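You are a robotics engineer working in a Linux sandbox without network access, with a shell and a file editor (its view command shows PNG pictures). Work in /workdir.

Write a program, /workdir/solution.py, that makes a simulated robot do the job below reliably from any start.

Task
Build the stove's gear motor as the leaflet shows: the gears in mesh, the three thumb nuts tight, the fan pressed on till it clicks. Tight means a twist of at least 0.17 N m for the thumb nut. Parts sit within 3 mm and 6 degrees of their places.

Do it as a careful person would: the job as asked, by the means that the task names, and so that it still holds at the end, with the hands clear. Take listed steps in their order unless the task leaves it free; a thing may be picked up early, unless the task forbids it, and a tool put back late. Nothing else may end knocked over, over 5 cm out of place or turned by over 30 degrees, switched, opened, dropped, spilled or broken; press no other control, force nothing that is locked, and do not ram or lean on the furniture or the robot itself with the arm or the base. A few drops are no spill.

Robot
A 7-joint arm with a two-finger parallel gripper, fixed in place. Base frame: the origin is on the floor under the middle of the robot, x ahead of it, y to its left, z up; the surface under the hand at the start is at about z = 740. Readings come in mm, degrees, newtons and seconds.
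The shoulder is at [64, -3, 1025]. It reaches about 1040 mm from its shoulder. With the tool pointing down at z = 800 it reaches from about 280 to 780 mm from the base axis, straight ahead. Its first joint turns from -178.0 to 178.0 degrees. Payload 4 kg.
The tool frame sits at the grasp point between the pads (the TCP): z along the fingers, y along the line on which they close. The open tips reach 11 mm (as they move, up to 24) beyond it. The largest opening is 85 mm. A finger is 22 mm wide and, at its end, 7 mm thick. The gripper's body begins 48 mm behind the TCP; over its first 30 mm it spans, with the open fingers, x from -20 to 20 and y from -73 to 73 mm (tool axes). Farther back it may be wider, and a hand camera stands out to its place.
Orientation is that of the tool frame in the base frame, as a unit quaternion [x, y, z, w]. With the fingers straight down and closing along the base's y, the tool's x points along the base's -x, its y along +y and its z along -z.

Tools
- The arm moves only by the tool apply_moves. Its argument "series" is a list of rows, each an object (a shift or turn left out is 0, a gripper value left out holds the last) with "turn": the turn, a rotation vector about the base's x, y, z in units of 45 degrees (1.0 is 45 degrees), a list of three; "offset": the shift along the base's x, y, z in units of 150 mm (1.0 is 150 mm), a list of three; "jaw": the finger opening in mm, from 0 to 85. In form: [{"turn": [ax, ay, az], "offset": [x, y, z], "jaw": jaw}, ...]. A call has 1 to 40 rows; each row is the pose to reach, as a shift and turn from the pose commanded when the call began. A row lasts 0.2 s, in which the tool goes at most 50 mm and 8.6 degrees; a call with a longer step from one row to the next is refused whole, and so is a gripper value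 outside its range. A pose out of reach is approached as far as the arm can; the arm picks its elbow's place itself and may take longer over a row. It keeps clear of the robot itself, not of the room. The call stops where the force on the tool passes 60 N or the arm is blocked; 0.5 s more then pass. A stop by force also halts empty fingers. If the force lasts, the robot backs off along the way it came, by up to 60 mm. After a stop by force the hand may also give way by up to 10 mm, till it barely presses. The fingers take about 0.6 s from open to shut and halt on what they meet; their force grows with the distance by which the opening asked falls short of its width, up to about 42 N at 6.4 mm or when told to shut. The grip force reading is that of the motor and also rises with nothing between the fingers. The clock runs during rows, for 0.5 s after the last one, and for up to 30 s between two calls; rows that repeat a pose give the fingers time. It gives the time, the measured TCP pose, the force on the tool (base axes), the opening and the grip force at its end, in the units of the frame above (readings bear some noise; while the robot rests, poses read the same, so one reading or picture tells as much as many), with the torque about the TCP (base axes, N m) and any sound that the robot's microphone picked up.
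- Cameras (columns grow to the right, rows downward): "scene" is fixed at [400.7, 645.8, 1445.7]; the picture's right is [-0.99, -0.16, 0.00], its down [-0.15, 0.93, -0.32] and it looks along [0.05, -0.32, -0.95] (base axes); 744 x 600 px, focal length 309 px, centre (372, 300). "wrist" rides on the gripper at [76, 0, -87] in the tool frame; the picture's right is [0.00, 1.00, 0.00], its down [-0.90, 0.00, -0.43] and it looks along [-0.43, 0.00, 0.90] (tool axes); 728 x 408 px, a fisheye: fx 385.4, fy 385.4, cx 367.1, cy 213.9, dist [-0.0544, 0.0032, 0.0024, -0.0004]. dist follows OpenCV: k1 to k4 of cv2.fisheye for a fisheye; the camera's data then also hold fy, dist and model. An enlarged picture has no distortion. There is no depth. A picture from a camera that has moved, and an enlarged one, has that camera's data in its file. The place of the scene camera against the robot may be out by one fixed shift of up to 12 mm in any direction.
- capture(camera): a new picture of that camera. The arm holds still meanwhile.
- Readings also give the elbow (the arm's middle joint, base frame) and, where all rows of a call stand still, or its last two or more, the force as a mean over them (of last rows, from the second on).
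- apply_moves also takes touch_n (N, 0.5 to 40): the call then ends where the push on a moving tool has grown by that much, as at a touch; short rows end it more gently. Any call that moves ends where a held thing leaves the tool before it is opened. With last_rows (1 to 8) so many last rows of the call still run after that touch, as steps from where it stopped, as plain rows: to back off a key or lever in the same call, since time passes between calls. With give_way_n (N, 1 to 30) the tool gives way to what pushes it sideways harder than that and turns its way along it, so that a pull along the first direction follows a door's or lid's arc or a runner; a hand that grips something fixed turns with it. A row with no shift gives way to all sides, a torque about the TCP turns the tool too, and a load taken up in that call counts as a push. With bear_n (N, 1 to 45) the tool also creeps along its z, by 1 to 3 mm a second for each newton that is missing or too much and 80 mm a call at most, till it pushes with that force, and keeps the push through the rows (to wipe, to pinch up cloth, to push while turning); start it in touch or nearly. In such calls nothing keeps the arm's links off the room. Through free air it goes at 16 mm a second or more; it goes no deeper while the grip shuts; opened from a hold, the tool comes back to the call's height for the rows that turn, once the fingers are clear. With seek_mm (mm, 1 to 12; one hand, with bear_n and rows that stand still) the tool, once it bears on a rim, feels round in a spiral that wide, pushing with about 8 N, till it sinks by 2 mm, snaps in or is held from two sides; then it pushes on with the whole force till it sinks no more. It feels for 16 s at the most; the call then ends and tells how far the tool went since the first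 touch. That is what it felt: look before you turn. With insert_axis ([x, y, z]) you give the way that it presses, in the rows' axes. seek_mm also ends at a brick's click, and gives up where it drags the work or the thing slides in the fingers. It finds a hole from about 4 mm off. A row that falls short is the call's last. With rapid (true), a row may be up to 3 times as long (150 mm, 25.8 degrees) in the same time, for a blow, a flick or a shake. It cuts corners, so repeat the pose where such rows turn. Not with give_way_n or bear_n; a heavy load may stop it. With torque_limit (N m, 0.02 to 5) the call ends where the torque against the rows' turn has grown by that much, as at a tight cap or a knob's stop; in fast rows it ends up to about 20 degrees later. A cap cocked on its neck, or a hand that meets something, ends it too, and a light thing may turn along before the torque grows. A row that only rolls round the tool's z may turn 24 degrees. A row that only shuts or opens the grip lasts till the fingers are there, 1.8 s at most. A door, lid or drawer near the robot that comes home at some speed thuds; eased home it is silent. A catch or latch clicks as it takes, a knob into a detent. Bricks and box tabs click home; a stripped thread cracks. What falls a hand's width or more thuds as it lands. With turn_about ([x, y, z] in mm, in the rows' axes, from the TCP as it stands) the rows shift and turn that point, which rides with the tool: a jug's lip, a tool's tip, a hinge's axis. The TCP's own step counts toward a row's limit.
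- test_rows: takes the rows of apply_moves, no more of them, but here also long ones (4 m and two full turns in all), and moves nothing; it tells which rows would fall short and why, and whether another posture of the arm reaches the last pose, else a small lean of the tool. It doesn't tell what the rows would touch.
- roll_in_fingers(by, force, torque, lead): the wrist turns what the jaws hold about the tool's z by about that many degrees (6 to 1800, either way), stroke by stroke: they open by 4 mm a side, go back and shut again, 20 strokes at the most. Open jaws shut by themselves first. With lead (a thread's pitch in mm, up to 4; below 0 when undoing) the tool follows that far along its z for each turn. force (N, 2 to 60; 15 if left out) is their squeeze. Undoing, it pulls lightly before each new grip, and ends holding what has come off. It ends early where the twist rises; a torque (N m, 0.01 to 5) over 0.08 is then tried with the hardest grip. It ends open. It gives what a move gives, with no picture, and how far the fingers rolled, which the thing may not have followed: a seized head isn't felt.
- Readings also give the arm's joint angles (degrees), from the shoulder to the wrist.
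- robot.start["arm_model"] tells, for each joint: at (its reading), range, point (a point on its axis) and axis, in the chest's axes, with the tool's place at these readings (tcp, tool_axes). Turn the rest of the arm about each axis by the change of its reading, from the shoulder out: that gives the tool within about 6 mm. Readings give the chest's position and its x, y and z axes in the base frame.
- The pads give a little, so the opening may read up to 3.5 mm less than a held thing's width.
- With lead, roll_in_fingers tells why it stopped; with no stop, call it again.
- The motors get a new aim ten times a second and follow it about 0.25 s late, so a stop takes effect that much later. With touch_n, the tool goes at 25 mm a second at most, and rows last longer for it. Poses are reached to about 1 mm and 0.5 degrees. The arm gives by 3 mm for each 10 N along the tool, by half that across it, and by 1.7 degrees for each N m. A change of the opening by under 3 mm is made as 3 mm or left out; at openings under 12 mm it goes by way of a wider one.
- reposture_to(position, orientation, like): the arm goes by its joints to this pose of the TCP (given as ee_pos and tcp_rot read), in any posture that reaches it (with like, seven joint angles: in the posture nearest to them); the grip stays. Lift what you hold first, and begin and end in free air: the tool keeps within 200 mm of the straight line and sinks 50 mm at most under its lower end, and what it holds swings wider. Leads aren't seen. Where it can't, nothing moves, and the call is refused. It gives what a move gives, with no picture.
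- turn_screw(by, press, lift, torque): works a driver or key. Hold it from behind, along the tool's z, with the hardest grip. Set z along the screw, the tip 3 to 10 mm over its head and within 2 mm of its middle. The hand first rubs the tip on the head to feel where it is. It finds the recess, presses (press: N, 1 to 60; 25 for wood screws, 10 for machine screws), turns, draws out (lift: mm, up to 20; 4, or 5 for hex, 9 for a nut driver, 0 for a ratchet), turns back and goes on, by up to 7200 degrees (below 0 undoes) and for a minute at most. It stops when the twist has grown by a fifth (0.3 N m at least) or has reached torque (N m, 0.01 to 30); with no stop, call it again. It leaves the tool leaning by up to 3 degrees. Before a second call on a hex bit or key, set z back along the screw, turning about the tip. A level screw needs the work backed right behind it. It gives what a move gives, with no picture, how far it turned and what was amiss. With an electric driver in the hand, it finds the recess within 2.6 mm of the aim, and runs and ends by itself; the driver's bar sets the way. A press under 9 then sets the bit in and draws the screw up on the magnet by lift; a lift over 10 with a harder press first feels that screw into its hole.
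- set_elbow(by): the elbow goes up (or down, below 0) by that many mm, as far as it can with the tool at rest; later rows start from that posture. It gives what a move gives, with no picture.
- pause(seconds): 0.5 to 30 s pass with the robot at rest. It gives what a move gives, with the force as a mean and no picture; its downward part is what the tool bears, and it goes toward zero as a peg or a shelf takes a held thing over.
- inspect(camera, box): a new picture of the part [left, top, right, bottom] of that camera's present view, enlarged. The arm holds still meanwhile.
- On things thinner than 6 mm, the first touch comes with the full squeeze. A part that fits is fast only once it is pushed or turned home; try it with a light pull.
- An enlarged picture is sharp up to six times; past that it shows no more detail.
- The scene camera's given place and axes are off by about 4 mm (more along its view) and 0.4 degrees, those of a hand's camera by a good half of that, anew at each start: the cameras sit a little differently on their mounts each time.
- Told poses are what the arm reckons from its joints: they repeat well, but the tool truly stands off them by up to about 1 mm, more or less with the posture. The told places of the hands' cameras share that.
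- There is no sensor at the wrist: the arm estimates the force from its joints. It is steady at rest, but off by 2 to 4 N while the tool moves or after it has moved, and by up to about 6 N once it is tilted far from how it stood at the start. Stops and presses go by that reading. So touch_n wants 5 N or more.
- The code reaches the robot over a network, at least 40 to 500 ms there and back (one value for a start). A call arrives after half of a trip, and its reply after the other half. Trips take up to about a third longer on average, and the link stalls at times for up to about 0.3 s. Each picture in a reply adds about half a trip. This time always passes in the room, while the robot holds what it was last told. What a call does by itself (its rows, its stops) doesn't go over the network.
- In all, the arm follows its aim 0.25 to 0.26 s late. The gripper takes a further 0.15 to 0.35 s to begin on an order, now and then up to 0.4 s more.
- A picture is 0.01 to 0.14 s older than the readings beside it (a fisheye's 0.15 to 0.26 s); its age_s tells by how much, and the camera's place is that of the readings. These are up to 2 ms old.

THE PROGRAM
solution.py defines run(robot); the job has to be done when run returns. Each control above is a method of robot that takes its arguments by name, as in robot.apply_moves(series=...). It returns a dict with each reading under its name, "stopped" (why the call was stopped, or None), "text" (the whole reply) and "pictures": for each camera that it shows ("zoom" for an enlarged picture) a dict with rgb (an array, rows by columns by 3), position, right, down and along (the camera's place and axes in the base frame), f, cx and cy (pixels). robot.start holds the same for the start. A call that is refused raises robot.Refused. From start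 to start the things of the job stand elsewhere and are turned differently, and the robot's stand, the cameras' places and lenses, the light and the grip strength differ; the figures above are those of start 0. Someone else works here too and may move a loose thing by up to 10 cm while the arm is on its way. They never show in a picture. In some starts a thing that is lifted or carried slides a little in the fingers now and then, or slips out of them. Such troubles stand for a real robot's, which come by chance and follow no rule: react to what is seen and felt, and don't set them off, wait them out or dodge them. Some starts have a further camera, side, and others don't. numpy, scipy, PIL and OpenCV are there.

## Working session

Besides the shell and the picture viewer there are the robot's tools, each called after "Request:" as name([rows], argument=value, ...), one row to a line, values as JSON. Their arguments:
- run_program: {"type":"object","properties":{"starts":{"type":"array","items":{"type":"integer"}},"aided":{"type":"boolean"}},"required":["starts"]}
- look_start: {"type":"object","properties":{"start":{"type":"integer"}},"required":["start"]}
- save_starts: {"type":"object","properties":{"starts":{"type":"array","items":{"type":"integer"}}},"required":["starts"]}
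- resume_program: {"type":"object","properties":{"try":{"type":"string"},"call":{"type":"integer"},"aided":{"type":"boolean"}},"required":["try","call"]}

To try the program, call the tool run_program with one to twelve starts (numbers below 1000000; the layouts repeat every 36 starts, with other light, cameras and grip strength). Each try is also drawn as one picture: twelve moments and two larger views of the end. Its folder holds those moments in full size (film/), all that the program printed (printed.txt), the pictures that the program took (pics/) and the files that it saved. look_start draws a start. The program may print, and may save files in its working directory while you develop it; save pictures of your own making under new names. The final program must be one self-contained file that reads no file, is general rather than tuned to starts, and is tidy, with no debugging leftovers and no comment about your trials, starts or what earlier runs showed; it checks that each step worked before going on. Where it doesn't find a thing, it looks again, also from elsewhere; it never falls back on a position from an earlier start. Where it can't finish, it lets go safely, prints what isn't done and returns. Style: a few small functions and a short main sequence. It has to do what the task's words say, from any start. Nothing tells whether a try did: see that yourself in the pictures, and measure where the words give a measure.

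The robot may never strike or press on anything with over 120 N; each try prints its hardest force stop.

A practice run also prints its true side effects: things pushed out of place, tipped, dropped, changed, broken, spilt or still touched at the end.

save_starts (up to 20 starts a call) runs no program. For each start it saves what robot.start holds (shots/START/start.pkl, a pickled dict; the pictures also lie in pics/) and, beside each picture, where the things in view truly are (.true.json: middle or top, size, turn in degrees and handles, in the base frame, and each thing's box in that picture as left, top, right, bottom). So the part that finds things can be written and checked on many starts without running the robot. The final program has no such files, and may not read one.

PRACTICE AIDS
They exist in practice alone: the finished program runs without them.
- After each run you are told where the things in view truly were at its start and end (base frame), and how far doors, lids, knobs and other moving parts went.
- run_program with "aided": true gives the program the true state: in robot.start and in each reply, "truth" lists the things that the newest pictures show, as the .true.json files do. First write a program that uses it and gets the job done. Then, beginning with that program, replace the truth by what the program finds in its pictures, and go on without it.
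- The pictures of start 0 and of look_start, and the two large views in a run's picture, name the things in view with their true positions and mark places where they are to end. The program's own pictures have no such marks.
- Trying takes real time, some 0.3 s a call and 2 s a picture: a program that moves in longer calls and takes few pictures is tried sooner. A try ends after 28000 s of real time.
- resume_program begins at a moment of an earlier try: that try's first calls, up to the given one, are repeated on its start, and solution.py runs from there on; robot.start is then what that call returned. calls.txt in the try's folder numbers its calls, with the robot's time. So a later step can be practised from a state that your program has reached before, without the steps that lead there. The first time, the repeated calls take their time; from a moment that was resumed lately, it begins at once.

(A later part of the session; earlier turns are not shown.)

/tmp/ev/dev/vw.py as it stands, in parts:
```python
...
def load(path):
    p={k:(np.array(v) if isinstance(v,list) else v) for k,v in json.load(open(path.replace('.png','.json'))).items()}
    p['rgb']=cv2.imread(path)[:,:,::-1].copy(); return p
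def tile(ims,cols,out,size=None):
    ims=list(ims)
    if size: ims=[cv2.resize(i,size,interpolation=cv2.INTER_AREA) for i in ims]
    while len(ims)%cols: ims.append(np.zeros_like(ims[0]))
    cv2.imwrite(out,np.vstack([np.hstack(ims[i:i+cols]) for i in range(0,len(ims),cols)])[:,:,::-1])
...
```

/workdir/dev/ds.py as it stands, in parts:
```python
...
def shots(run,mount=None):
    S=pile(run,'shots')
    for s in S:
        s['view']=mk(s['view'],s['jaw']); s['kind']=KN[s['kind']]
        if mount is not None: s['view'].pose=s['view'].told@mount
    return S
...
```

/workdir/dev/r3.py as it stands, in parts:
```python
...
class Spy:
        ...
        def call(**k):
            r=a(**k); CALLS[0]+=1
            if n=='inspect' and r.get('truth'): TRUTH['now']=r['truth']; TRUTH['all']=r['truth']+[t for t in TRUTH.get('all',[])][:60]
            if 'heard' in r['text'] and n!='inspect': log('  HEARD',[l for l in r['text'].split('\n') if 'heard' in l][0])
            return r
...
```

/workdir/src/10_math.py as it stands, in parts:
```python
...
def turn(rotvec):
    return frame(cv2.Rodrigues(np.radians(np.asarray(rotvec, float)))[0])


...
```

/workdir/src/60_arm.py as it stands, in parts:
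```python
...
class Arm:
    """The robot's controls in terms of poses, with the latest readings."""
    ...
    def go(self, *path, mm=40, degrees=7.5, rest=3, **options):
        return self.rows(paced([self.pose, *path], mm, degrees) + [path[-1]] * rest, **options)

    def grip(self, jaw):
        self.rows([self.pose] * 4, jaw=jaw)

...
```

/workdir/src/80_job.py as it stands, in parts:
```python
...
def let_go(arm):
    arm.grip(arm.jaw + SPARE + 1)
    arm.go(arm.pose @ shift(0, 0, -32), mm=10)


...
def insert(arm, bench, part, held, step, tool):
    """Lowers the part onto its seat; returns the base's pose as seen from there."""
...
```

```bash
cd /workdir; cat src/30_models.py; cat dev/r3.py dev/build.sh
```

```text
# ---------------------------------------------------------------- the things

class Kind:
    """A kind of part, in a frame with z along its axis and the origin at its foot.

    period is the turn about z after which it looks the same (0 if round); tint tells which colours it may have
    at the points of its flesh; sketch, how its outline is simplified for a rough search.
    """

    def __init__(self, name, spec, tint, flesh, period=0, flips=False, sketch=None):
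        self.name, self.tint, self.flesh, self.period, self.flips = name, tint, np.array(flesh, float), period, flips
        self.shape = Shape(**spec)
        self.middle = (self.shape.low + self.shape.high) / 2 * ((1, 1, 1) if period == 360 else Z)
        self.size = 2 * np.linalg.norm(self.shape.hull - self.middle, axis=1).max()
        self.sketch = Shape(**{**spec, **(sketch or {})}, pitch=self.size / 14)

    def attitudes(self, most_tilt, step=15):
        """Turns that cover the ways in which it may lie."""
        return [turn(heading(azimuth) * lean) @ turn(Z * yaw)
                for lean in range(0, min(most_tilt, 90 if self.flips else 180) + 1, step)
                for azimuth in np.linspace(0, 360, max(1, round(360 * np.sin(np.radians(lean)) / step)), endpoint=False)
                for yaw in range(0, max(int(self.period), 1), 10)]

    def flipped(self, pose):
        return pose @ shift(*2 * self.middle) @ turn(X * 180)

    def phases(self, pose):
        """The pose, and for a gear also the one half a tooth on."""
        return [pose, pose @ turn(Z * self.period / 2)] if 0 < self.period < 20 else [pose]

    def apart(self, a, b):
        """About how far (mm) its surface lies apart in the two poses."""
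        lean = angle(a[:3, 2], b[:3, 2])
        spin = self.period and abs((angle_about(a[:3, 0], b[:3, 0], a[:3, 2]) + self.period / 2) % self.period - self.period / 2)
        turned = (min(lean, 180 - lean) if self.flips else lean) + spin
        return np.linalg.norm(carry(a, self.middle) - carry(b, self.middle)) + np.radians(turned) * self.size / 2


def circle(radius, z, n=12):
    return [heading(a) * radius + Z * z for a in np.arange(n) * 360 / n]


def gear(name, tint, flesh, teeth, root, face, hub, top, end, pinion):
    """A toothed wheel with a hub above its face, whose end shows a ring (radius, z), and a pinion or stub below."""
    flanks = [carry(turn(Z * a), [(root + 0.3, 0.8 * side, face - 0.5), (root + 3.3, 0.35 * side, face - 0.7)])
              for a in np.arange(teeth) * 360 / teeth for side in (-1, 1)]
    under, rings = face - 6.5, [(0, 0, root, face - 0.5), (0, 0, *end), (0, 0, 6, 0)]
    spec = dict(rods=[(0, 0, hub, face, top)], cores=[(0, 0, root - 0.3, under, face - 0.2), (0, 0, 6, 0, under)],
                paths=flanks, rings=rings, fringes=[(0, 0, root + 3.5, under, face), (0, 0, pinion, 0, under)])
    return Kind(name, spec, tint, flesh, 360 / teeth, sketch=dict(paths=(), rings=[*rings, (0, 0, root + 1.5, under + 2)]))


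def black(r, g, b):
    return np.maximum(r, b) < 105


def blue(r, g, b):
    return b > 1.15 * r + 5


def red(r, g, b):
    return (r > 1.5 * g) & (g < 1.35 * b + 15)


def grey(r, g, b):
    return (r < 1.15 * b + 5) & (g < 1.2 * r + 8)


def green(r, g, b):
    return (g + 6 > 1.08 * (r + 6)) & (g > b)


def wooden(r, g, b):
    return (r > g) & (g + 6 > 1.05 * (b + 6)) | (r > 244)


def golden(r, g, b):
    return (b < 0.45 * r) | (g > 0.94 * r) & (b < 0.75 * r)


POSTS, MOTOR = (36.2, 72.45), 105.7
STUDS = [(-44, 0, 66.7), (MOTOR, 44, 102), (MOTOR, -44, 102)]

BUSH = Kind("bush", dict(rods=[(0, 0, 9, 0, 7.6), (0, 0, 11.9, 7.6, 14)], rings=[(0, 0, 7.05, 14.45), (0, 0, 6.3, 0)]),
            golden, circle(9.5, 14) + circle(7.5, 0))
OUTPUT = gear("output gear", grey, circle(16, 17) + [Z * z for z in range(30, 80, 10)], 36, 24.9, 19.6, 6, 78.6, (4.2, 80.4), 6)
BRASS = gear("brass gear", golden, circle(16, 14), 36, 25, 15.8, 7, 35.3, (3.7, 35.6), 10.4)
NYLON = gear("nylon gear", grey, circle(15, 13), 34, 23.7, 14.6, 6.9, 26, (3.3, 26.3), 10.4)
SLEEVE = Kind("sleeve", dict(rods=[(0, 0, 7.9, 0.2, 50.3)], rings=[(0, 0, 4.3, 50.6), (0, 0, 4.3, -0.1)]),
              black, [p for z in range(5, 50, 10) for p in circle(4, z, 4)], flips=True)
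TOP = Kind("top plate", dict(
    blocks=[(-56, 89.1, -17, 17, 0, 7.4), (89.1, 129.65, -54.8, 54.8, 0, 7.4),
            (89.1, 129.65, 17.45, 25.6, 7.4, 13.75), (89.1, 129.65, -25.6, -17.45, 7.4, 13.75)],
    rods=[(MOTOR, y, 2.25, 13.75, 20) for y in (-21.8, 21.8)],
    rings=[*[(x, y, 3.4, 7.5) for x, y, _ in STUDS], *[(x, 0, 3.4, 7.5) for x in POSTS], (0, 0, 6.4, 7.5), (MOTOR, 0, 11, 7.5)]),
    grey, [(x, y, 8) for x in range(-40, 90, 20) for y in (-10, 10)] + [(x, y, 8) for x in (95, 120) for y in (-40, 40)], 360)
ROTOR = Kind("rotor", dict(
    rods=[(0, 0, 2.96, 70.1, 78.45), (0, 0, 3.96, 52.9, 70.1), (0, 0, 13, 34.6, 51.55), (0, 0, 13, 28.2, 31.7)],
    cores=[(0, 0, 11, 31.7, 34.6), (0, 0, 10.3, 20.8, 28.2), (0, 0, 4.5, 0, 20.8)], fringes=[(0, 0, 9, 0, 9)],
    rings=[(0, 0, 11.8, 52.9), (0, 0, 13, 36.8), (0, 0, 1.95, 79.4), (0, 0, 10.3, 20.8)]),
    grey, circle(8, 50, 6) + circle(8, 38, 6) + circle(8, 26, 6) + [Z * 4, Z * 60])
COIL = Kind("coil", dict(
    blocks=[(-18.95, 19.9, -28.9, 28.9, 0.2, 17.7), (19.9, 40.7, 17.15, 28.9, 0.2, 17.7), (19.9, 40.7, -28.9, -17.15, 0.2, 17.7),
            (22, 48, 15.35, 17.15, -4.7, 23.3), (22, 48, -17.15, -15.35, -4.7, 23.3)],
    cores=[(35, y, 10, -2, 21) for y in (-6, 6)], rings=[(0, 0, 14, 17.8), (0, 21.6, 3.15, 17.8), (0, -21.6, 3.15, 17.8)]),
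    black, [(x, y, z) for x in (-12, 12, 32) for y in (-23, 23) for z in (4, 15)], 360)
BRIDGE = Kind("bridge", dict(blocks=[(-9.9, 9.9, -52.85, 52.85, 26.8, 34.3)],
                             rods=[(0, 44, 8.95, 0, 26.8), (0, -44, 8.95, 0, 26.8), (0, 0, 8.15, 34.3, 38.2)],
                             rings=[(0, 44, 3.6, 34.35), (0, -44, 3.6, 34.35), (0, 0, 4.9, 38.45)]),
              blue, [(x, y, 31) for x in (-6, 6) for y in (-48, -32, -18, 18, 32, 48)] + [(0, 44, 10), (0, -44, 10)], 180)
NUT = Kind("nut", dict(rods=[(0, 0, 8, 0, 5), (0, 0, 12.45, 5, 14.1)], rings=[(0, 0, 3.35, 14.3), (0, 0, 3.5, 0)]),
           golden, circle(9, 14) + circle(9, 7))
FAN = Kind("fan", dict(rods=[(0, 0, 8, 10.5, 18.6)], cores=[(0, 0, 7, 0, 10.5)], rings=[(0, 0, 7, 19.8)], fringes=[(0, 0, 23.3, 0.5, 7.3)],
                       paths=[carry(turn(Z * a), [(6.5, -1.85, 2), (22.5, -8.3, 0.8), (22.4, 8.7, 6.9), (6.5, 2.1, 7)])
                              for a in range(0, 360, 60)]), red, circle(17, 4, 6) + circle(4, 18, 4), 60)

BOARD, PLATE = TABLE + 12, TABLE + 24
LEVELS = TABLE, BOARD, PLATE
BASE = Shape(
    rods=[(0, 0, 12.85, 0, 7.45), (POSTS[0], 0, 5.9, 0, 13.75), (POSTS[1], 0, 5.9, 0, 22.75), (POSTS[0], 0, 2.92, 13.75, 55.5),
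          (POSTS[1], 0, 2.92, 22.75, 55.5), *[(x, y, 2.92, 0, top - 1.5) for x, y, top in STUDS]],
    blocks=[(-58, 131.9, -56, 56, -4.5, -1.8)], fringes=[(x, y, 3, 0, top) for x, y, top in STUDS],
    rings=[(0, 0, 9.45, 7.45), *[(x, y, 5.55, 1) for x in (-46, 66) for y in (-46, 46)]], pitch=2)
BASE_MIDDLE = 37.0
PLINTH = Shape(blocks=[(-80, 154, -70, 70, -24, -6), (-57, 131, -55, 55, -6, 0)],
               fringes=[(x, y, 6, 0, 4) for x in (-46, 66) for y in (-46, 46)], pitch=3)
PEG_BOARD = Shape(
    blocks=[(-129.5, 129.5, -104, 104, -12, 0)],
    rods=[(-85, 47.8, 13.9, 0, 14.5), (101.8, -58, 17.9, 0, 29.5), (-99.5, -58, 5, 0, 8), (-0.5, 47.8, 2.2, 0, 12),
          (85, 47.8, 2.2, 0, 12), *[(x, -58, 2.2, 0, 12) for x in (-50, -2, 46)]],
    rings=[(-85, 47.8, 6.5, 14.5), (101.8, -58, 10.9, 29.5)], pitch=2.5)
PARTS_BOARD = Shape(
    blocks=[(-139, 139, -139.5, 139.5, -12, 0), (-121, -76, -44, -36, 0, 8), (-121, -76, -88, -80, 0, 8),
            (-102.5, -93, 48, 100, 0, 12)],
    rods=[(-6.4, y, 2.2, 0, 12) for y in (-18, -106)], pitch=2.5)
LEAFLET = Shape(blocks=[(-205, 205, 0, 3, 0, 300)], pitch=3)
LEAFLET_LEAN = turn(X * -28)

# Where the pads may take each kind: the point between them, the azimuths of the hand, the width, how far the tips pass it.
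HOLDS = {
    BUSH: [((0, 0, 11), [0], 24, (6, 2.5)), ((0, 0, 3.7), [0], 18, (5, 2.5))],
    OUTPUT: [((0, 0, z), [0], 12, (14, 5)) for z in (45, 60)],
    BRASS: [((0, 0, 27), [0], 14, (8, 4)), ((0, 0, 12.5), [0], 57, (8, 4))],
    NYLON: [((0, 0, 21.5), [0], 14, (4.5, 2.5)), ((0, 0, 11.5), [0], 54.5, (8, 4))],
    SLEEVE: [((0, 0, z), [0], 16, (7, 4)) for z in (42, 30)],
    TOP: [((66, 0, 4), [0, 180], 34, (7, 4)), *[((109.4, y, 4), [90, 270], 40.6, (7, 4)) for y in (-42, 42)]],
    ROTOR: [((0, 0, 43), [0], 26, (8, 4))],
    COIL: [((22, 0, 9), [0, 180], 58, (7, 4)), *[((10.9, y, 9), [90, 270], 59.7, (2.5, -3)) for y in (-26, 26)]],
    BRIDGE: [((0, 0, 30.5), [90, 270], 20, (5, 3)), *[((0, 44, z), [0, 180], 18, (4, 2.5)) for z in (7, 12)]],
    NUT: [((0, 0, 9.7), [0], 25, (6, 3))],
    FAN: [((0, 0, 15), [0], 16, (5, 2.5)), ((0, 0, 4), [0], 46.6, (6, 2.5))],
}

import pickle, time, traceback, os
N={'flanged bush':BUSH,'output gear':OUTPUT,'brass gear':BRASS,'nylon gear':NYLON,'spacer sleeve':SLEEVE,'top plate':TOP,'motor rotor':ROTOR,'motor coil':COIL,'bearing bridge':BRIDGE,'thumb nut':NUT,'cooling fan':FAN}
KN={k.name:k for k in N.values()}
LOG=open('log.txt','w'); DATA={}; STATES=[]; ARM=[]; TRUTH={}; CALLS=[0]
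class Pile:
    def __init__(s,n): s.f=open(n+'.pile','wb')
    def append(s,x): pickle.dump(x,s.f); s.f.flush()
SHOTS,AGAIN=Pile('shots'),Pile('again')
def log(*a):
    def f(v):
        if isinstance(v,(float,np.floating)): return f'{v:.2f}'
        if isinstance(v,(np.ndarray,list)): return '('+' '.join(f'{x:.1f}' if abs(x)>=1 else f'{x:.2f}' for x in np.ravel(v))+')'
        return str(v).replace('the force on the tool changed by as much as was asked','TOUCH').split('; the commanded')[0].replace('stopped in ','')
    LOG.write(' '.join(map(f,a))+'\n'); LOG.flush()
def tail(arm): return ' | '.join(l for l in arm.reply['text'].split('\n') if l.split(':')[0] not in ('time','ee_pos','tcp_rot','wrist_force','ft_torque','grip_width','grasp_force','joint angles','elbow','chest position','chest axes','mean force','truth') and not l.startswith(('joints allow','stopped in')))
def where(arm, goal, tag):
    log(' ', tag, 'off', turn(Z * bearing(goal[:3, 0]))[:3, :3].T @ (arm.pose[:3, 3] - goal[:3, 3]), 'F', arm.reply['wrist_force'][2], 'jaw', arm.jaw, tail(arm))
def DEBUG(*a): pass
def plain(v):
    d=dict(v.__dict__); d['screens']=None; d['rgb']=cv2.imencode('.png',v.rgb)[1]; d['original']=None; return d
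def state(arm,bench):
    return dict(mount=arm.mount,base=bench.base,front=bench.front,slant=bench.slant,fixtures=[p for _,p in bench.fixtures],loose=[(p.kind.name,p.pose) for p in bench.loose],fitted=[(p.kind.name,p.pose) for p in bench.fitted],time=arm.reply['time'],call=CALLS[0])
def note(tag,views):
    if tag=='cal': DATA['cal']=[plain(v) for v in views]
    else:
        if 'survey' not in DATA: DATA['survey']=[plain(v) for v in views]; DATA['base']=ARM[1].base; pickle.dump(DATA,open('data.pkl','wb')); DATA.update(cal=None,survey=None)
        else: AGAIN.append(dict(views=[plain(v) for v in views],state=state(*ARM),truth=TRUTH.get('now')))
def shot(tag,view,arm,bench,**k):
    SHOTS.append(dict(tag=tag,view=plain(view),jaw=arm.jaw,state=state(arm,bench),truth=TRUTH.get('now'),**k))
def truly(part):
    c=[t for t in (TRUTH.get('now') or [])+(TRUTH.get('all') or []) if N.get(t['name']) is part.kind]
    if not c: return ''
    t=min(c,key=lambda t:np.linalg.norm(part.middle-t['centre'])); d=part.middle-t['centre']
    return f"[err {d[0]:.0f} {d[1]:.0f} {d[2]:.0f} t{t['tilt']}]"
def begin_step(arm,bench,step):
    arm.rows([arm.pose]); STATES.append(state(arm,bench)); pickle.dump(STATES,open('states.pkl','wb')); log('== step',STEPS.index(step),step.kind.name,'t',arm.reply['time'],'call',CALLS[0])
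class Spy:
    def __init__(s,robot): s.r=robot
    def __getattr__(s,n):
        a=getattr(s.r,n)
        if n in('start','Refused'): return a
        def call(**k):
            r=a(**k); CALLS[0]+=1
            if n=='inspect' and r.get('truth'): TRUTH['now']=r['truth']; TRUTH['all']=r['truth']+[t for t in TRUTH.get('all',[])][:60]
            if 'heard' in r['text'] and n!='inspect': log('  HEARD',[l for l in r['text'].split('\n') if 'heard' in l][0])
            return r
        return call
RESUME=None
real_run=run
def resumed(robot):
    robot.start['pictures']={'wrist':pickle.load(open('/workdir/shots/0/start.pkl','rb'))['pictures']['wrist']}
    arm=Arm(robot); S=pickle.load(open(f'/workdir/runs/{RESUME}/states.pkl','rb')); s=min(S,key=lambda s:abs(s['time']-arm.reply['time']))
    arm.mount=s['mount']; b=Bench(s['base']); b.fixtures=list(zip((PEG_BOARD,PARTS_BOARD,LEAFLET),s['fixtures'])); b.front=s['front']; b.slant=s['slant']; CALLS[0]=s['call']
    b.loose=[Part(KN[n],p) for n,p in s['loose']]; b.fitted=[Part(KN[n],p) for n,p in s['fitted']]; ARM[:]=arm,b; DATA['survey']=None
    for step in STEPS[len(b.fitted):LAST]: assemble(arm,b,step)
LAST=15
def run(robot):
    DATA['truth']=robot.start.get('truth')
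    try: (resumed if RESUME else real_run)(Spy(robot))
    except Exception as e:
        log('Error',traceback.format_exc()[-500:].replace('; the commanded','')); print('FAILED',e)
    import resource; log('END cpu',time.process_time(),'MB',resource.getrusage(0).ru_maxrss//1024)
cat src/[1-9]*.py $1 > solution.py; python -c "import ast;ast.parse(open('solution.py').read())"
```

```bash
cd /workdir; grep -n "== step" runs/021_start56/log.txt; sed -n '/== step.*rotor/,$p' runs/021_start56/log.txt | cut -c1-220 | head -90; ls runs/021_start56 runs/021_start56/film
```

```text
25:== step 0 bush t 277.50 call 136
36:== step 1 output gear t 346.00 call 171
42:== step 2 brass gear t 389.40 call 194
48:== step 3 nylon gear t 436.80 call 217
55:== step 4 sleeve t 487.20 call 242
61:== step 5 sleeve t 529.90 call 265
67:== step 6 sleeve t 572.20 call 285
76:== step 7 top plate t 679.20 call 333
82:== step 8 rotor t 725.80 call 352
89:== step 9 coil t 772.90 call 377
97:== step 10 bridge t 860.10 call 413
109:== step 11 nut t 1009.70 call 480
119:== step 12 nut t 1228.00 call 507
== step 8 rotor t 725.80 call 352
pick rotor grip (0.00 0.00 43.0) 0.00 share (0.79 0.87 0.84) moved 0.33 tilt 0.00 z 740.00
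 sight share 0.82 0.82 slid (-0.12 0.36 -0.02) (-0.01 0.15 -0.00) host (0.33 0.32 0.00)
  above off (0.13 0.04 31.7) F 0.00 jaw 25.60 
  lowered off (0.63 -0.03 6.6) F 1.30 jaw 25.60 
  twisted off (0.49 -0.17 0.10) F 6.30 jaw 25.60 
 seated share 0.76 off -0.47 [err -1 -1 -1 t0]
== step 9 coil t 772.90 call 377
pick coil grip (22.0 0.00 9.0) 0.00 share (0.88 0.87 0.80 0.88) moved 1.36 tilt 5.09 z 760.34
 sight share 0.83 0.83 slid (0.02 0.18 -0.04) (0.16 -0.17 -0.06) host (0.55 0.15 -0.00)
  above off (-0.98 -0.18 48.7) F -2.90 jaw 58.00 
  lowered off (1.1 0.47 4.8) F -2.40 jaw 58.00 
  sought off (0.86 -1.9 -1.0) F 4.60 jaw 58.00 the tool went since the first touch: [-1.4, -2.0, -1.6]
 seated? 0.40 2.48
 seated share 0.87 off 0.97 [err 1 -1 0 t0]
== step 10 bridge t 860.10 call 413
pick bridge grip (0.00 44.0 7.0) -60.00 share (0.14 0.82 0.89 0.86) moved 0.43 tilt 84.04 z 768.70
TROUBLE the bridge is not where it was jaw 25.60 at (639.6 144.7 828.0) t 873.50
 found bridge 0.86 at (606.5 157.8 761.5) tilt 87.83 [err 1 -0 -0 t88]
pick bridge grip (0.00 44.0 7.0) -60.00 share (0.88 0.84 0.86 0.87) moved 0.65 tilt 88.05 z 760.77
 set down (624.1 162.3 775.5) tilt 0.23 off -3.19 None
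 found bridge 0.90 at (618.6 168.2 771.2) tilt 0.00 [err 1 0 0 t0]
pick bridge grip (0.00 0.00 30.5) 0.00 share (0.89 0.91 0.91 0.87) moved 0.25 tilt 0.00 z 752.00
 sight share 0.85 0.86 slid (-0.23 -0.10 -0.05) (0.02 0.06 0.07) host (-0.89 0.72 0.00)
  above off (-0.39 0.09 45.0) F 1.10 jaw 20.00 
  lowered off (0.04 -0.34 0.23) F 7.70 jaw 20.00 
 seated share 0.87 off -0.39 [err 1 -1 -0 t0]
== step 11 nut t 1009.70 call 480
pick nut grip (0.00 0.00 9.7) 0.00 share (0.75 0.72 0.74) moved 0.80 tilt 0.00 z 740.00
 sight share 0.77 0.78 slid (-0.15 0.17 -0.01) (-0.00 -0.01 -0.00) host (-0.45 -0.37 -0.00)
  above off (-0.33 -0.42 10.5) F 1.80 jaw 24.80 
  lowered off (-0.19 0.13 6.3) F 2.60 jaw 24.40 
  roll -1.90 37.20 fingers rolled: 930.0 | strokes: 6
  roll -4.00 37.20 fingers rolled: 890.0 | strokes: 6
  roll -4.90 36.40 fingers rolled: 321.0 | strokes: 4 | stopped: the twist at the wrist rose to the torque asked for
  last turn 0.07 0.35 41.30
 seated share 0.76 off -0.37 [err 0 -0 -0 t0]
== step 12 nut t 1228.00 call 507
pick nut grip (0.00 0.00 9.7) 0.00 share (0.83 0.69 0.72 0.77) moved 1.46 tilt 0.00 z 752.00
 sight share 0.76 0.72 slid (1.2 0.23 0.00) (0.01 -0.01 -0.00) host (0.18 0.14 0.00)
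  above off (0.28 -0.02 10.7) F 0.50 jaw 24.80 
  lowered off (0.21 0.33 6.2) F 2.20 jaw 24.80 
  roll -1.60 37.20 fingers rolled: 580.0 | strokes: 7 | stopped: the twist at the wrist rose to the torque asked for
  last turn -0.11 -0.04 41.50
 seated? 0.81 4.19
 seated share 0.81 off 4.93 [err 0 -0 -0 t0]
TROUBLE the nut does not show in its seat jaw 85.20 at (521.5 296.8 977.8) t 1364.90
 on seat? 0.81 5.22
pick nut grip (0.00 0.00 9.7) 0.00 share (0.85 0.77 0.79 0.82) moved 0.34 tilt 0.22 z 862.86
  roll 0.10 37.20 fingers rolled: 22.0 | strokes: 2 | stopped: the twist at the wrist rose to the torque asked for
  last turn 0.18 0.21 41.70
 seated? 0.78 4.09
 seated share 0.82 off 4.37 [err 0 -0 -1 t0]
TROUBLE the nut does not show in its seat jaw 85.20 at (500.0 378.2 982.8) t 1438.20
 on seat? 0.82 4.61
pick nut grip (0.00 0.00 9.7) 0.00 share (0.83 0.82 0.82 0.81) moved 0.41 tilt 0.41 z 862.30
  roll 0.10 37.20 fingers rolled: 2.0 | strokes: 2 | stopped: the twist at the wrist rose to the torque asked for
  last turn 0.00 0.06 42.10
 seated? 0.81 3.97
 seated share 0.82 off 4.50 [err 0 -0 -1 t0]
TROUBLE the nut does not show in its seat jaw 85.20 at (424.8 314.4 962.0) t 1515.60
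 on seat? 0.81 4.31
pick nut grip (0.00 0.00 9.7) 0.00 share (0.84 0.80 0.83 0.77) moved 0.14 tilt 0.26 z 861.77
  roll 0.00 37.60 fingers rolled: 2.0 | strokes: 2 | stopped: the twist at the wrist rose to the torque asked for
  last turn 0.10 0.11 41.60
 seated? 0.81 4.60
 seated share 0.82 off 4.78 [err 0 -0 -1 t0]
TROUBLE the nut does not show in its seat jaw 84.80 at (458.7 280.7 965.3) t 1592.70
 on seat? 0.81 5.01
pick nut grip (0.00 0.00 9.7) 0.00 share (0.85 0.85 0.75 0.83) moved 0.27 tilt 0.38 z 862.52
  roll 0.00 36.40 fingers rolled: 2.0 | strokes: 2 | stopped: the twist at the wrist rose to the torque asked for
  last turn -0.02 0.14 41.40
 seated? 0.80 4.45
 seated share 0.83 off 4.47 [err 0 -0 0 t0]
TROUBLE the nut does not show in its seat jaw 84.80 at (535.5 336.6 983.4) t 1671.30
 on seat? 0.81 4.76
pick nut grip (0.00 0.00 9.7) 0.00 share (0.85 0.77 0.82 0.86) moved 0.38 tilt 0.51 z 862.46
  roll 0.00 37.20 fingers rolled: 2.0 | strokes: 2 | stopped: the twist at the wrist rose to the torque asked for
  last turn -0.05 0.08 41.50
 seated? 0.80 3.68
 seated share 0.83 off 4.76 [err 0 -0 0 t0]
TROUBLE the nut does not show in its seat jaw 85.20 at (458.1 371.8 977.6) t 1749.10
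 on seat? 0.80 5.00
pick nut grip (0.00 0.00 9.7) 0.00 share (0.84 0.79 0.86 0.78) moved 0.31 tilt 0.16 z 862.58
  roll 0.00 37.60 fingers rolled: 1.0 | strokes: 2 | stopped: the twist at the wrist rose to the torque asked for
  last turn 0.04 0.04 41.60
 seated? 0.82 3.99
 seated share 0.80 off 4.67 [err 0 -0 0 t0]
TROUBLE the nut does not show in its seat jaw 84.80 at (492.4 304.2 979.7) t 1824.40
 on seat? 0.81 4.74
runs/021_start56:
again.pile
calls.txt
data.pkl
film
film.png
log.txt
pics
printed.txt
shots.pile
solution.py
states.pkl

runs/021_start56/film:
00_0s.png
01_59s.png
02_103s.png
03_180s.png
04_296s.png
05_453s.png
06_697s.png
07_926s.png
08_1179s.png
09_1410s.png
10_1742s.png
11_2074s.png
```

```bash
cd /workdir; cat dev/ds.py; cat dev/vw.py; cat > dev/tr.py <<'E'
import pickle,sys
def pile(f):
    with open(f,'rb') as h:
        while True:
            try: yield pickle.load(h)
            except EOFError: return
run=sys.argv[1]; names=sys.argv[2].split(',')
for i,s in enumerate(pile(f'/workdir/runs/{run}/shots.pile')):
    tt=[t for t in s['truth'] or [] if any(n in t['name'] for n in names)]
    if i>=int(sys.argv[3]) and i<=int(sys.argv[4]): print(i,s['tag'],s['kind'],s['state']['time'],s['state']['call'],[(t['name'][-6:],t['centre'],t.get('yaw',t.get('turn')),t['tilt']) for t in tt])
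E
python dev/tr.py 021_start56 coil,bridge,rotor,top 24 44
```

```text
exec(open('dev/cal.py').read())
for f in sorted(glob.glob('src/[3-9]*.py')): exec(open(f).read())
import pickle,time
cv2.setNumThreads(1)
def log(*a): pass
def note(*a): pass
def truly(*a): pass
def DEBUG(*a): pass
def shot(*a,**k): pass
def mk(d,jaw=85):
    v=View.__new__(View); v.__dict__.update(d); v.rgb=cv2.imdecode(d['rgb'],1); v.original=v; v.told=frame(v.told[:3,:3],(v.tool@CAMERA)[:3,3]); v.screens=[(Shape(blocks=fingers(jaw),pitch=50),v.tool)]; return v
def dataset(run,fresh=False):
    D=pickle.load(open(f'runs/{run}/data.pkl','rb'))
    D['cal']=[mk(v) for v in D['cal']]; D['survey']=[mk(v) for v in D['survey']]
    if os.path.exists(f'runs/{run}/cal3.pkl') and not fresh: D['base'],D['mount']=pickle.load(open(f'runs/{run}/cal3.pkl','rb'))
    else:
        for v in D['cal']: v.pose=v.told
        D['base'],D['mount']=calibrate(D['cal'],spot_base(D['cal'][0])[1]); pickle.dump((D['base'],D['mount']),open(f'runs/{run}/cal3.pkl','wb'))
    for v in D['survey']+D['cal']: v.pose=v.told@D['mount']
    return D
def pile(run,n):
    if os.path.exists(f'runs/{run}/{n}.pkl'): return pickle.load(open(f'runs/{run}/{n}.pkl','rb'))
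    f=open(f'runs/{run}/{n}.pile','rb'); out=[]
    while f.peek(1): out.append(pickle.load(f))
    return out
def shots(run,mount=None):
    S=pile(run,'shots')
    for s in S:
        s['view']=mk(s['view'],s['jaw']); s['kind']=KN[s['kind']]
        if mount is not None: s['view'].pose=s['view'].told@mount
    return S
def bench_of(s):
    b=Bench(s['base']); b.front=s.get('front',234); b.fixtures=list(zip((PEG_BOARD,PARTS_BOARD,LEAFLET),s['fixtures']))
    b.loose=[Part(KN[n],p) for n,p in s['loose']]; b.fitted=[Part(KN[n],p) for n,p in s['fitted']]; return b
N={'flanged bush':BUSH,'output gear':OUTPUT,'brass gear':BRASS,'nylon gear':NYLON,'spacer sleeve':SLEEVE,'top plate':TOP,'motor rotor':ROTOR,'motor coil':COIL,'bearing bridge':BRIDGE,'thumb nut':NUT,'cooling fan':FAN}
KN={k.name:k for k in N.values()}
SETS=(0,2,4,7,10,13,21,22,27,29,31,35)
np.set_printoptions(precision=2,suppress=True,linewidth=200)
def survey_set(run):
    D=dataset(run); f=f'runs/{run}/fix3.pkl'
    if not os.path.exists(f):
        F,front=find_fixtures(D['survey'],D['base']); pickle.dump(([p for _,p in F],front),open(f,'wb'))
    P,front=pickle.load(open(f,'rb')); b=Bench(D['base']); b.front=front; b.fixtures=list(zip((PEG_BOARD,PARTS_BOARD,LEAFLET),P))
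    D['parts']=[(N[t['name']],np.array(t['centre'],float),t['tilt']) for t in D['truth'] if t['name'] in N]
    return D,b
def right(k,pose,c,tilt):
    tl=angle(pose[:3,2],Z); tl=min(tl,180-tl) if k.flips else tl; tilt=min(tilt,180-tilt) if k.flips else tilt
    return np.linalg.norm(carry(pose,k.middle)-c)<5.5 and abs(tl-tilt)<7
ALL=[os.path.basename(os.path.dirname(f)) for f in sorted(glob.glob('runs/0[1-9][0-9]_*/data.pkl')) if not f.startswith('runs/010')]
"dev helpers: load pictures, draw"
import json,glob,sys,os
import numpy as np, cv2
def load(path):
    p={k:(np.array(v) if isinstance(v,list) else v) for k,v in json.load(open(path.replace('.png','.json'))).items()}
    p['rgb']=cv2.imread(path)[:,:,::-1].copy(); return p
def tile(ims,cols,out,size=None):
    ims=list(ims)
    if size: ims=[cv2.resize(i,size,interpolation=cv2.INTER_AREA) for i in ims]
    while len(ims)%cols: ims.append(np.zeros_like(ims[0]))
    cv2.imwrite(out,np.vstack([np.hstack(ims[i:i+cols]) for i in range(0,len(ims),cols)])[:,:,::-1])
def ortho(pic,origin,ex,ey,half,scale=8,grid=5):
    "rectify picture on plane origin+ex*u+ey*v; half=(hu,hv) mm"
    u=np.arange(-half[0]*scale,half[0]*scale+1)/scale; v=np.arange(half[1]*scale,-half[1]*scale-1,-1)/scale
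    P=np.array(origin)+u[None,:,None]*np.array(ex)+v[:,None,None]*np.array(ey)-pic['position']
    z=P@pic['along']; mx=pic['cx']+pic['f']*(P@pic['right'])/z-0.5; my=pic['cy']+pic['f']*(P@pic['down'])/z-0.5
    im=cv2.remap(pic['rgb'],mx.astype('f4'),my.astype('f4'),cv2.INTER_LINEAR)
    if grid:
        o=im.copy()
        for k in np.arange(-1000,1000,grid):
            if abs(k)<=half[0]:
                x=int(round((k+half[0])*scale)); cv2.line(o,(x,0),(x,o.shape[0]),(0,160,255),1)
                if k%(2*grid)==0: cv2.putText(im,str(k),(x+1,10),0,0.35,(255,0,255),1);cv2.putText(o,str(k),(x+1,10),0,0.35,(255,0,255),1)
            if abs(k)<=half[1]:
                y=int(round((half[1]-k)*scale)); cv2.line(o,(0,y),(o.shape[1],y),(0,160,255),1)
                if k%(2*grid)==0: cv2.putText(im,str(k),(1,y-1),0,0.35,(255,0,255),1);cv2.putText(o,str(k),(1,y-1),0,0.35,(255,0,255),1)
        im=cv2.addWeighted(im,0.65,o,0.35,0)
    return im
24 sight top plate 707.4 344 [(' rotor', [237.0, 332.0, 780.0], 54.0, 0), (' plate', [654.0, 208.0, 775.0], -45.0, 0), ('r coil', [484.0, 119.0, 769.0], -68.0, 5), ('bridge', [606.0, 158.0, 771.0], -32.0, 84)]
25 seated top plate 723.9 351 [(' rotor', [237.0, 332.0, 780.0], 54.0, 0), (' plate', [427.0, 366.0, 826.0], -45.0, 0), ('r coil', [484.0, 119.0, 769.0], -68.0, 5), ('bridge', [606.0, 158.0, 762.0], -92.0, 88)]
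26 pick rotor 733.2 356 [(' rotor', [237.0, 332.0, 780.0], 54.0, 0), (' plate', [427.0, 366.0, 826.0], -45.0, 0), ('r coil', [484.0, 119.0, 769.0], -68.0, 5), ('bridge', [606.0, 158.0, 762.0], -92.0, 88)]
27 sight rotor 753.0 367 [(' rotor', [475.0, 317.0, 877.0], 39.0, 0), (' plate', [427.0, 366.0, 826.0], -45.0, 0), ('r coil', [484.0, 119.0, 769.0], -68.0, 5), ('bridge', [606.0, 158.0, 762.0], -92.0, 88)]
28 seated rotor 771.5 376 [(' rotor', [476.0, 318.0, 835.0], 50.0, 0), (' plate', [427.0, 366.0, 826.0], -45.0, 0), ('r coil', [484.0, 119.0, 769.0], -68.0, 5), ('bridge', [606.0, 158.0, 762.0], -92.0, 88)]
29 pick coil 787.0 381 [(' rotor', [476.0, 318.0, 835.0], 50.0, 0), (' plate', [427.0, 366.0, 826.0], -45.0, 0), ('r coil', [484.0, 119.0, 769.0], -68.0, 5), ('bridge', [606.0, 158.0, 762.0], -92.0, 88)]
30 sight coil 805.6 392 [(' rotor', [476.0, 318.0, 835.0], 50.0, 0), (' plate', [427.0, 366.0, 826.0], -45.0, 0), ('r coil', [485.0, 307.0, 898.0], -45.0, 1), ('bridge', [606.0, 158.0, 762.0], -92.0, 88)]
31 seated coil 838.6 400 [(' rotor', [474.0, 317.0, 835.0], 87.0, 0), (' plate', [425.0, 366.0, 826.0], -45.0, 0), ('r coil', [484.0, 307.0, 839.0], -46.0, 0), ('bridge', [606.0, 158.0, 762.0], -92.0, 88)]
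32 pick bridge 873.5 417 [(' rotor', [474.0, 317.0, 835.0], 87.0, 0), (' plate', [425.0, 366.0, 826.0], -45.0, 0), ('r coil', [484.0, 307.0, 839.0], -46.0, 0), ('bridge', [606.0, 158.0, 762.0], -92.0, 88)]
33 pick bridge 914.5 435 [(' rotor', [474.0, 317.0, 835.0], 87.0, 0), (' plate', [425.0, 366.0, 826.0], -45.0, 0), ('r coil', [484.0, 307.0, 839.0], -46.0, 0), ('bridge', [606.0, 158.0, 762.0], -92.0, 88)]
34 pick bridge 979.7 465 [(' rotor', [474.0, 317.0, 835.0], 87.0, 0), (' plate', [425.0, 366.0, 826.0], -45.0, 0), ('r coil', [484.0, 307.0, 839.0], -46.0, 0), ('bridge', [618.0, 168.0, 771.0], -46.0, 0)]
35 sight bridge 992.8 472 [(' rotor', [474.0, 317.0, 835.0], 87.0, 0), (' plate', [425.0, 366.0, 826.0], -45.0, 0), ('r coil', [484.0, 307.0, 839.0], -46.0, 0), ('bridge', [475.0, 317.0, 898.0], -45.0, 0)]
36 seated bridge 1008.2 479 [(' rotor', [474.0, 317.0, 835.0], 87.0, 0), (' plate', [425.0, 366.0, 826.0], -45.0, 0), ('r coil', [484.0, 307.0, 839.0], -46.0, 0), ('bridge', [474.0, 318.0, 842.0], -45.0, 0)]
37 pick nut 1018.4 484 [(' rotor', [474.0, 317.0, 835.0], 87.0, 0), (' plate', [425.0, 366.0, 826.0], -45.0, 0), ('r coil', [484.0, 307.0, 839.0], -46.0, 0), ('bridge', [474.0, 318.0, 842.0], -45.0, 0)]
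38 sight nut 1036.3 494 [(' rotor', [474.0, 317.0, 835.0], 87.0, 0), (' plate', [425.0, 366.0, 826.0], -45.0, 0), ('r coil', [484.0, 307.0, 839.0], -46.0, 0), ('bridge', [474.0, 318.0, 842.0], -45.0, 0)]
39 seated nut 1226.8 506 [(' rotor', [478.0, 318.0, 842.0], 107.0, 5), (' plate', [426.0, 366.0, 826.0], -45.0, 0), ('r coil', [491.0, 313.0, 845.0], -17.0, 6), ('bridge', [475.0, 318.0, 849.0], -45.0, 1)]
40 pick nut 1237.6 511 [(' rotor', [478.0, 318.0, 842.0], 107.0, 5), (' plate', [426.0, 366.0, 826.0], -45.0, 0), ('r coil', [491.0, 313.0, 845.0], -17.0, 6), ('bridge', [475.0, 318.0, 849.0], -45.0, 1)]
41 sight nut 1256.8 522 [(' rotor', [478.0, 318.0, 842.0], 107.0, 5), (' plate', [426.0, 366.0, 826.0], -45.0, 0), ('r coil', [491.0, 313.0, 845.0], -17.0, 6), ('bridge', [475.0, 318.0, 849.0], -45.0, 1)]
42 seated nut 1342.8 532 [(' rotor', [476.0, 318.0, 842.0], 104.0, 1), (' plate', [426.0, 366.0, 826.0], -45.0, 0), ('r coil', [491.0, 313.0, 847.0], -17.0, 3), ('bridge', [475.0, 318.0, 849.0], -45.0, 3)]
43 pick nut 1391.4 562 [(' rotor', [476.0, 318.0, 842.0], 104.0, 1), (' plate', [426.0, 366.0, 826.0], -45.0, 0), ('r coil', [491.0, 313.0, 847.0], -17.0, 3), ('bridge', [475.0, 318.0, 849.0], -45.0, 3)]
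44 seated nut 1418.6 571 [(' rotor', [476.0, 318.0, 842.0], 104.0, 1), (' plate', [426.0, 366.0, 826.0], -45.0, 0), ('r coil', [491.0, 313.0, 847.0], -17.0, 3), ('bridge', [475.0, 318.0, 849.0], -45.0, 3)]
```

```bash
cd /workdir; sed -n '478,512p' runs/021_start56/calls.txt | cut -c1-260; cat runs/021_start56/printed.txt | tail -5
```

```text
478 1008.2 s apply_moves
479 1008.3 s inspect
480 1009.7 s apply_moves
481 1011.7 s apply_moves
482 1014.1 s apply_moves
483 1018.4 s apply_moves
484 1018.5 s inspect
485 1019.7 s apply_moves
486 1022.4 s apply_moves
487 1023.6 s apply_moves
488 1024.9 s apply_moves
489 1026.1 s apply_moves
490 1028.0 s apply_moves
491 1030.0 s apply_moves
492 1033.6 s apply_moves
493 1036.3 s apply_moves
494 1036.4 s inspect
495 1038.4 s apply_moves
496 1040.0 s apply_moves
497 1041.7 s apply_moves
498 1043.7 s apply_moves
499 1107.0 s roll_in_fingers
500 1179.0 s roll_in_fingers
501 1218.5 s roll_in_fingers
502 1220.3 s apply_moves
503 1222.8 s apply_moves
504 1224.4 s apply_moves
505 1226.8 s apply_moves
506 1227.0 s inspect
507 1228.0 s apply_moves
508 1229.8 s apply_moves
509 1233.8 s apply_moves
510 1237.6 s apply_moves
511 1237.7 s inspect
512 1239.5 s apply_moves
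the nut does not show in its seat; looking again
the nut does not show in its seat; looking again
the nut does not show in its seat; looking again
the nut does not show in its seat; looking again
Stopped: the nut could not be put in. Not done: nut, nut, fan.
```

View /workdir/runs/021_start56/film/08_1179s.png

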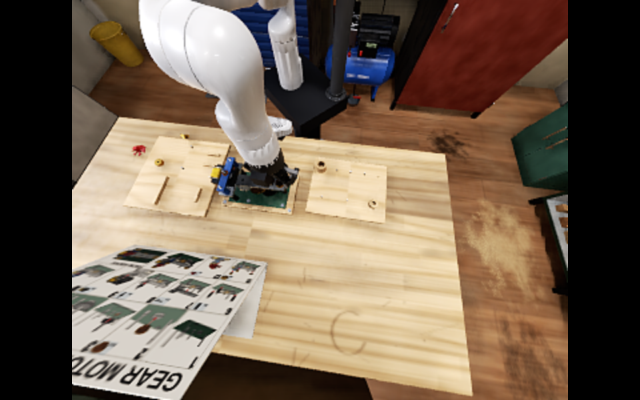

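```bash
cd /workdir; cat > dev/x1.py <<'E'

def run(robot):
    def show(tag):
        r=robot.capture(camera='scene')
        print(tag,[(t['name'][-6:],t['centre'],t.get('turn',t.get('yaw')),t['tilt']) for t in r['truth'] if any(n in t['name'] for n in ('coil','bridge','rotor','output','top'))])
    arm=Arm.__new__(Arm); arm.robot=robot; arm.reply=robot.start; arm.heard=[]
    show('start')
    for _ in range(5):
        stopped = arm.call("roll_in_fingers", by=1800, lead=1.0, torque=0.27, force=15)["stopped"]
        print(arm.reply['ee_pos'],arm.reply['joint angles'],stopped)
        show('roll')
        if stopped: break
    arm.grip(0); show('grip')
    arm.go(arm.pose @ turn(Z * 9), degrees=3); show('turn')
    let_go(arm); show('letgo')
E
sh dev/build.sh dev/x1.py; python - <<'E'
import sys; sys.path.insert(0,'dev')
exec(open('dev/ds.py').read())
S=shots('021_start56')
tile([S[i]['view'].rgb for i in (36,38,39,41)],2,'view/a.png',(700,700))
E
```

```text
(no output)
```

Request:
resume_program(try="021_start56", call=498, aided=true)

```text
start 56: the program ran to its end; ended at 1227 s after 14 calls; force stops 0; side effects: none; picture: runs/022_start56/film.png
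truly, at the start (base frame, mm): flanged bush middle [361.0, 505.0, 747.0], turned 126.0 degrees; output gear middle [213.0, 571.0, 792.0], turned 70.0 degrees; brass gear middle [204.0, 707.0, 759.0], turned 95.0 degrees; nylon gear middle [128.0, 366.0, 753.0], turned 41.0 degrees; spacer sleeve middle [326.0, 581.0, 748.0], turned 134.0 degrees; spacer sleeve middle [281.0, 469.0, 777.0], turned 161.0 degrees; spacer sleeve middle [286.0, 309.0, 765.0], turned -99.0 degrees; motor rotor middle [237.0, 332.0, 780.0], turned 54.0 degrees; top plate middle [651.0, 208.0, 775.0], turned -45.0 degrees; motor coil middle [484.0, 119.0, 769.0], turned -68.0 degrees; bearing bridge middle [554.0, 335.0, 759.0], turned -13.0 degrees; thumb nut middle [400.0, 192.0, 747.0], turned -129.0 degrees; thumb nut middle [544.0, 0.0, 751.0], turned 45.0 degrees; thumb nut middle [658.0, 63.0, 759.0], turned -79.0 degrees; cooling fan middle [709.0, -53.0, 750.0], turned 79.0 degrees
truly, at the end (base frame, mm): output gear middle [400.0, 392.0, 807.0], turned 42.0 degrees; brass gear middle [426.0, 367.0, 796.0], turned 114.0 degrees; nylon gear middle [451.0, 340.0, 801.0], turned 12.0 degrees; spacer sleeve middle [443.0, 286.0, 789.0], turned -176.0 degrees; spacer sleeve middle [368.0, 423.0, 789.0], turned -169.0 degrees; spacer sleeve middle [506.0, 348.0, 789.0], turned -117.0 degrees; motor rotor middle [474.0, 317.0, 835.0], turned 87.0 degrees; top plate middle [425.0, 366.0, 826.0], turned -45.0 degrees; motor coil middle [484.0, 307.0, 839.0], turned -46.0 degrees; bearing bridge middle [474.0, 318.0, 842.0], turned -45.0 degrees; thumb nut middle [369.0, 423.0, 830.0], turned -97.0 degrees; thumb nut middle [544.0, 0.0, 751.0], turned 45.0 degrees; thumb nut middle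 [658.0, 63.0, 759.0], turned -79.0 degrees; cooling fan middle [709.0, -53.0, 750.0], turned 79.0 degrees; peg board middle [187.0, 536.0, 761.0], turned -46.0 degrees; gear motor leaflet middle [751.0, 494.0, 873.0], turned -45.0 degrees
start [('t gear', [400.0, 392.0, 807.0], 42.0, 0), (' rotor', [474.0, 317.0, 835.0], 87.0, 0), (' plate', [425.0, 366.0, 826.0], -45.0, 0), ('r coil', [484.0, 307.0, 839.0], -46.0, 0), ('bridge', [474.0, 318.0, 842.0], -45.0, 0)]
[368.3, 422.5, 854.1] [81.0, 46.5, 47.5, 87.5, -36.2, 62.3, -175.7] None
roll [('t gear', [400.0, 392.0, 807.0], 42.0, 0), (' rotor', [474.0, 317.0, 835.0], 87.0, 0), (' plate', [425.0, 366.0, 826.0], -45.0, 0), ('r coil', [484.0, 307.0, 839.0], -46.0, 0), ('bridge', [474.0, 318.0, 842.0], -45.0, 0)]
[368.7, 422.6, 852.5] [76.4, 44.2, 39.4, 87.3, -30.8, 59.7, -169.4] None
roll [('t gear', [400.0, 392.0, 807.0], 42.0, 0), (' rotor', [474.0, 317.0, 835.0], 87.0, 0), (' plate', [425.0, 366.0, 826.0], -45.0, 0), ('r coil', [484.0, 307.0, 839.0], -46.0, 0), ('bridge', [474.0, 318.0, 842.0], -45.0, 0)]
[369.1, 422.7, 852.7] [62.6, 40.5, 14.6, 86.1, -11.0, 55.4, -92.4] the twist at the wrist rose to the torque asked for
roll [('t gear', [400.0, 392.0, 807.0], 42.0, 0), (' rotor', [474.0, 317.0, 835.0], 87.0, 0), (' plate', [425.0, 366.0, 826.0], -45.0, 0), ('r coil', [484.0, 307.0, 839.0], -46.0, 0), ('bridge', [474.0, 318.0, 842.0], -45.0, 0)]
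grip [('t gear', [400.0, 392.0, 807.0], 42.0, 0), (' rotor', [474.0, 317.0, 835.0], 87.0, 0), (' plate', [425.0, 366.0, 826.0], -45.0, 0), ('r coil', [484.0, 307.0, 839.0], -46.0, 0), ('bridge', [474.0, 318.0, 842.0], -45.0, 0)]
turn [('t gear', [400.0, 392.0, 807.0], 42.0, 0), (' rotor', [474.0, 317.0, 835.0], 87.0, 0), (' plate', [425.0, 366.0, 826.0], -45.0, 0), ('r coil', [484.0, 307.0, 839.0], -46.0, 0), ('bridge', [474.0, 318.0, 842.0], -45.0, 0)]
letgo [('t gear', [400.0, 392.0, 807.0], 42.0, 0), (' rotor', [474.0, 317.0, 835.0], 87.0, 0), (' plate', [425.0, 366.0, 826.0], -45.0, 0), ('r coil', [484.0, 307.0, 839.0], -46.0, 0), ('bridge', [474.0, 318.0, 842.0], -45.0, 0)]
```

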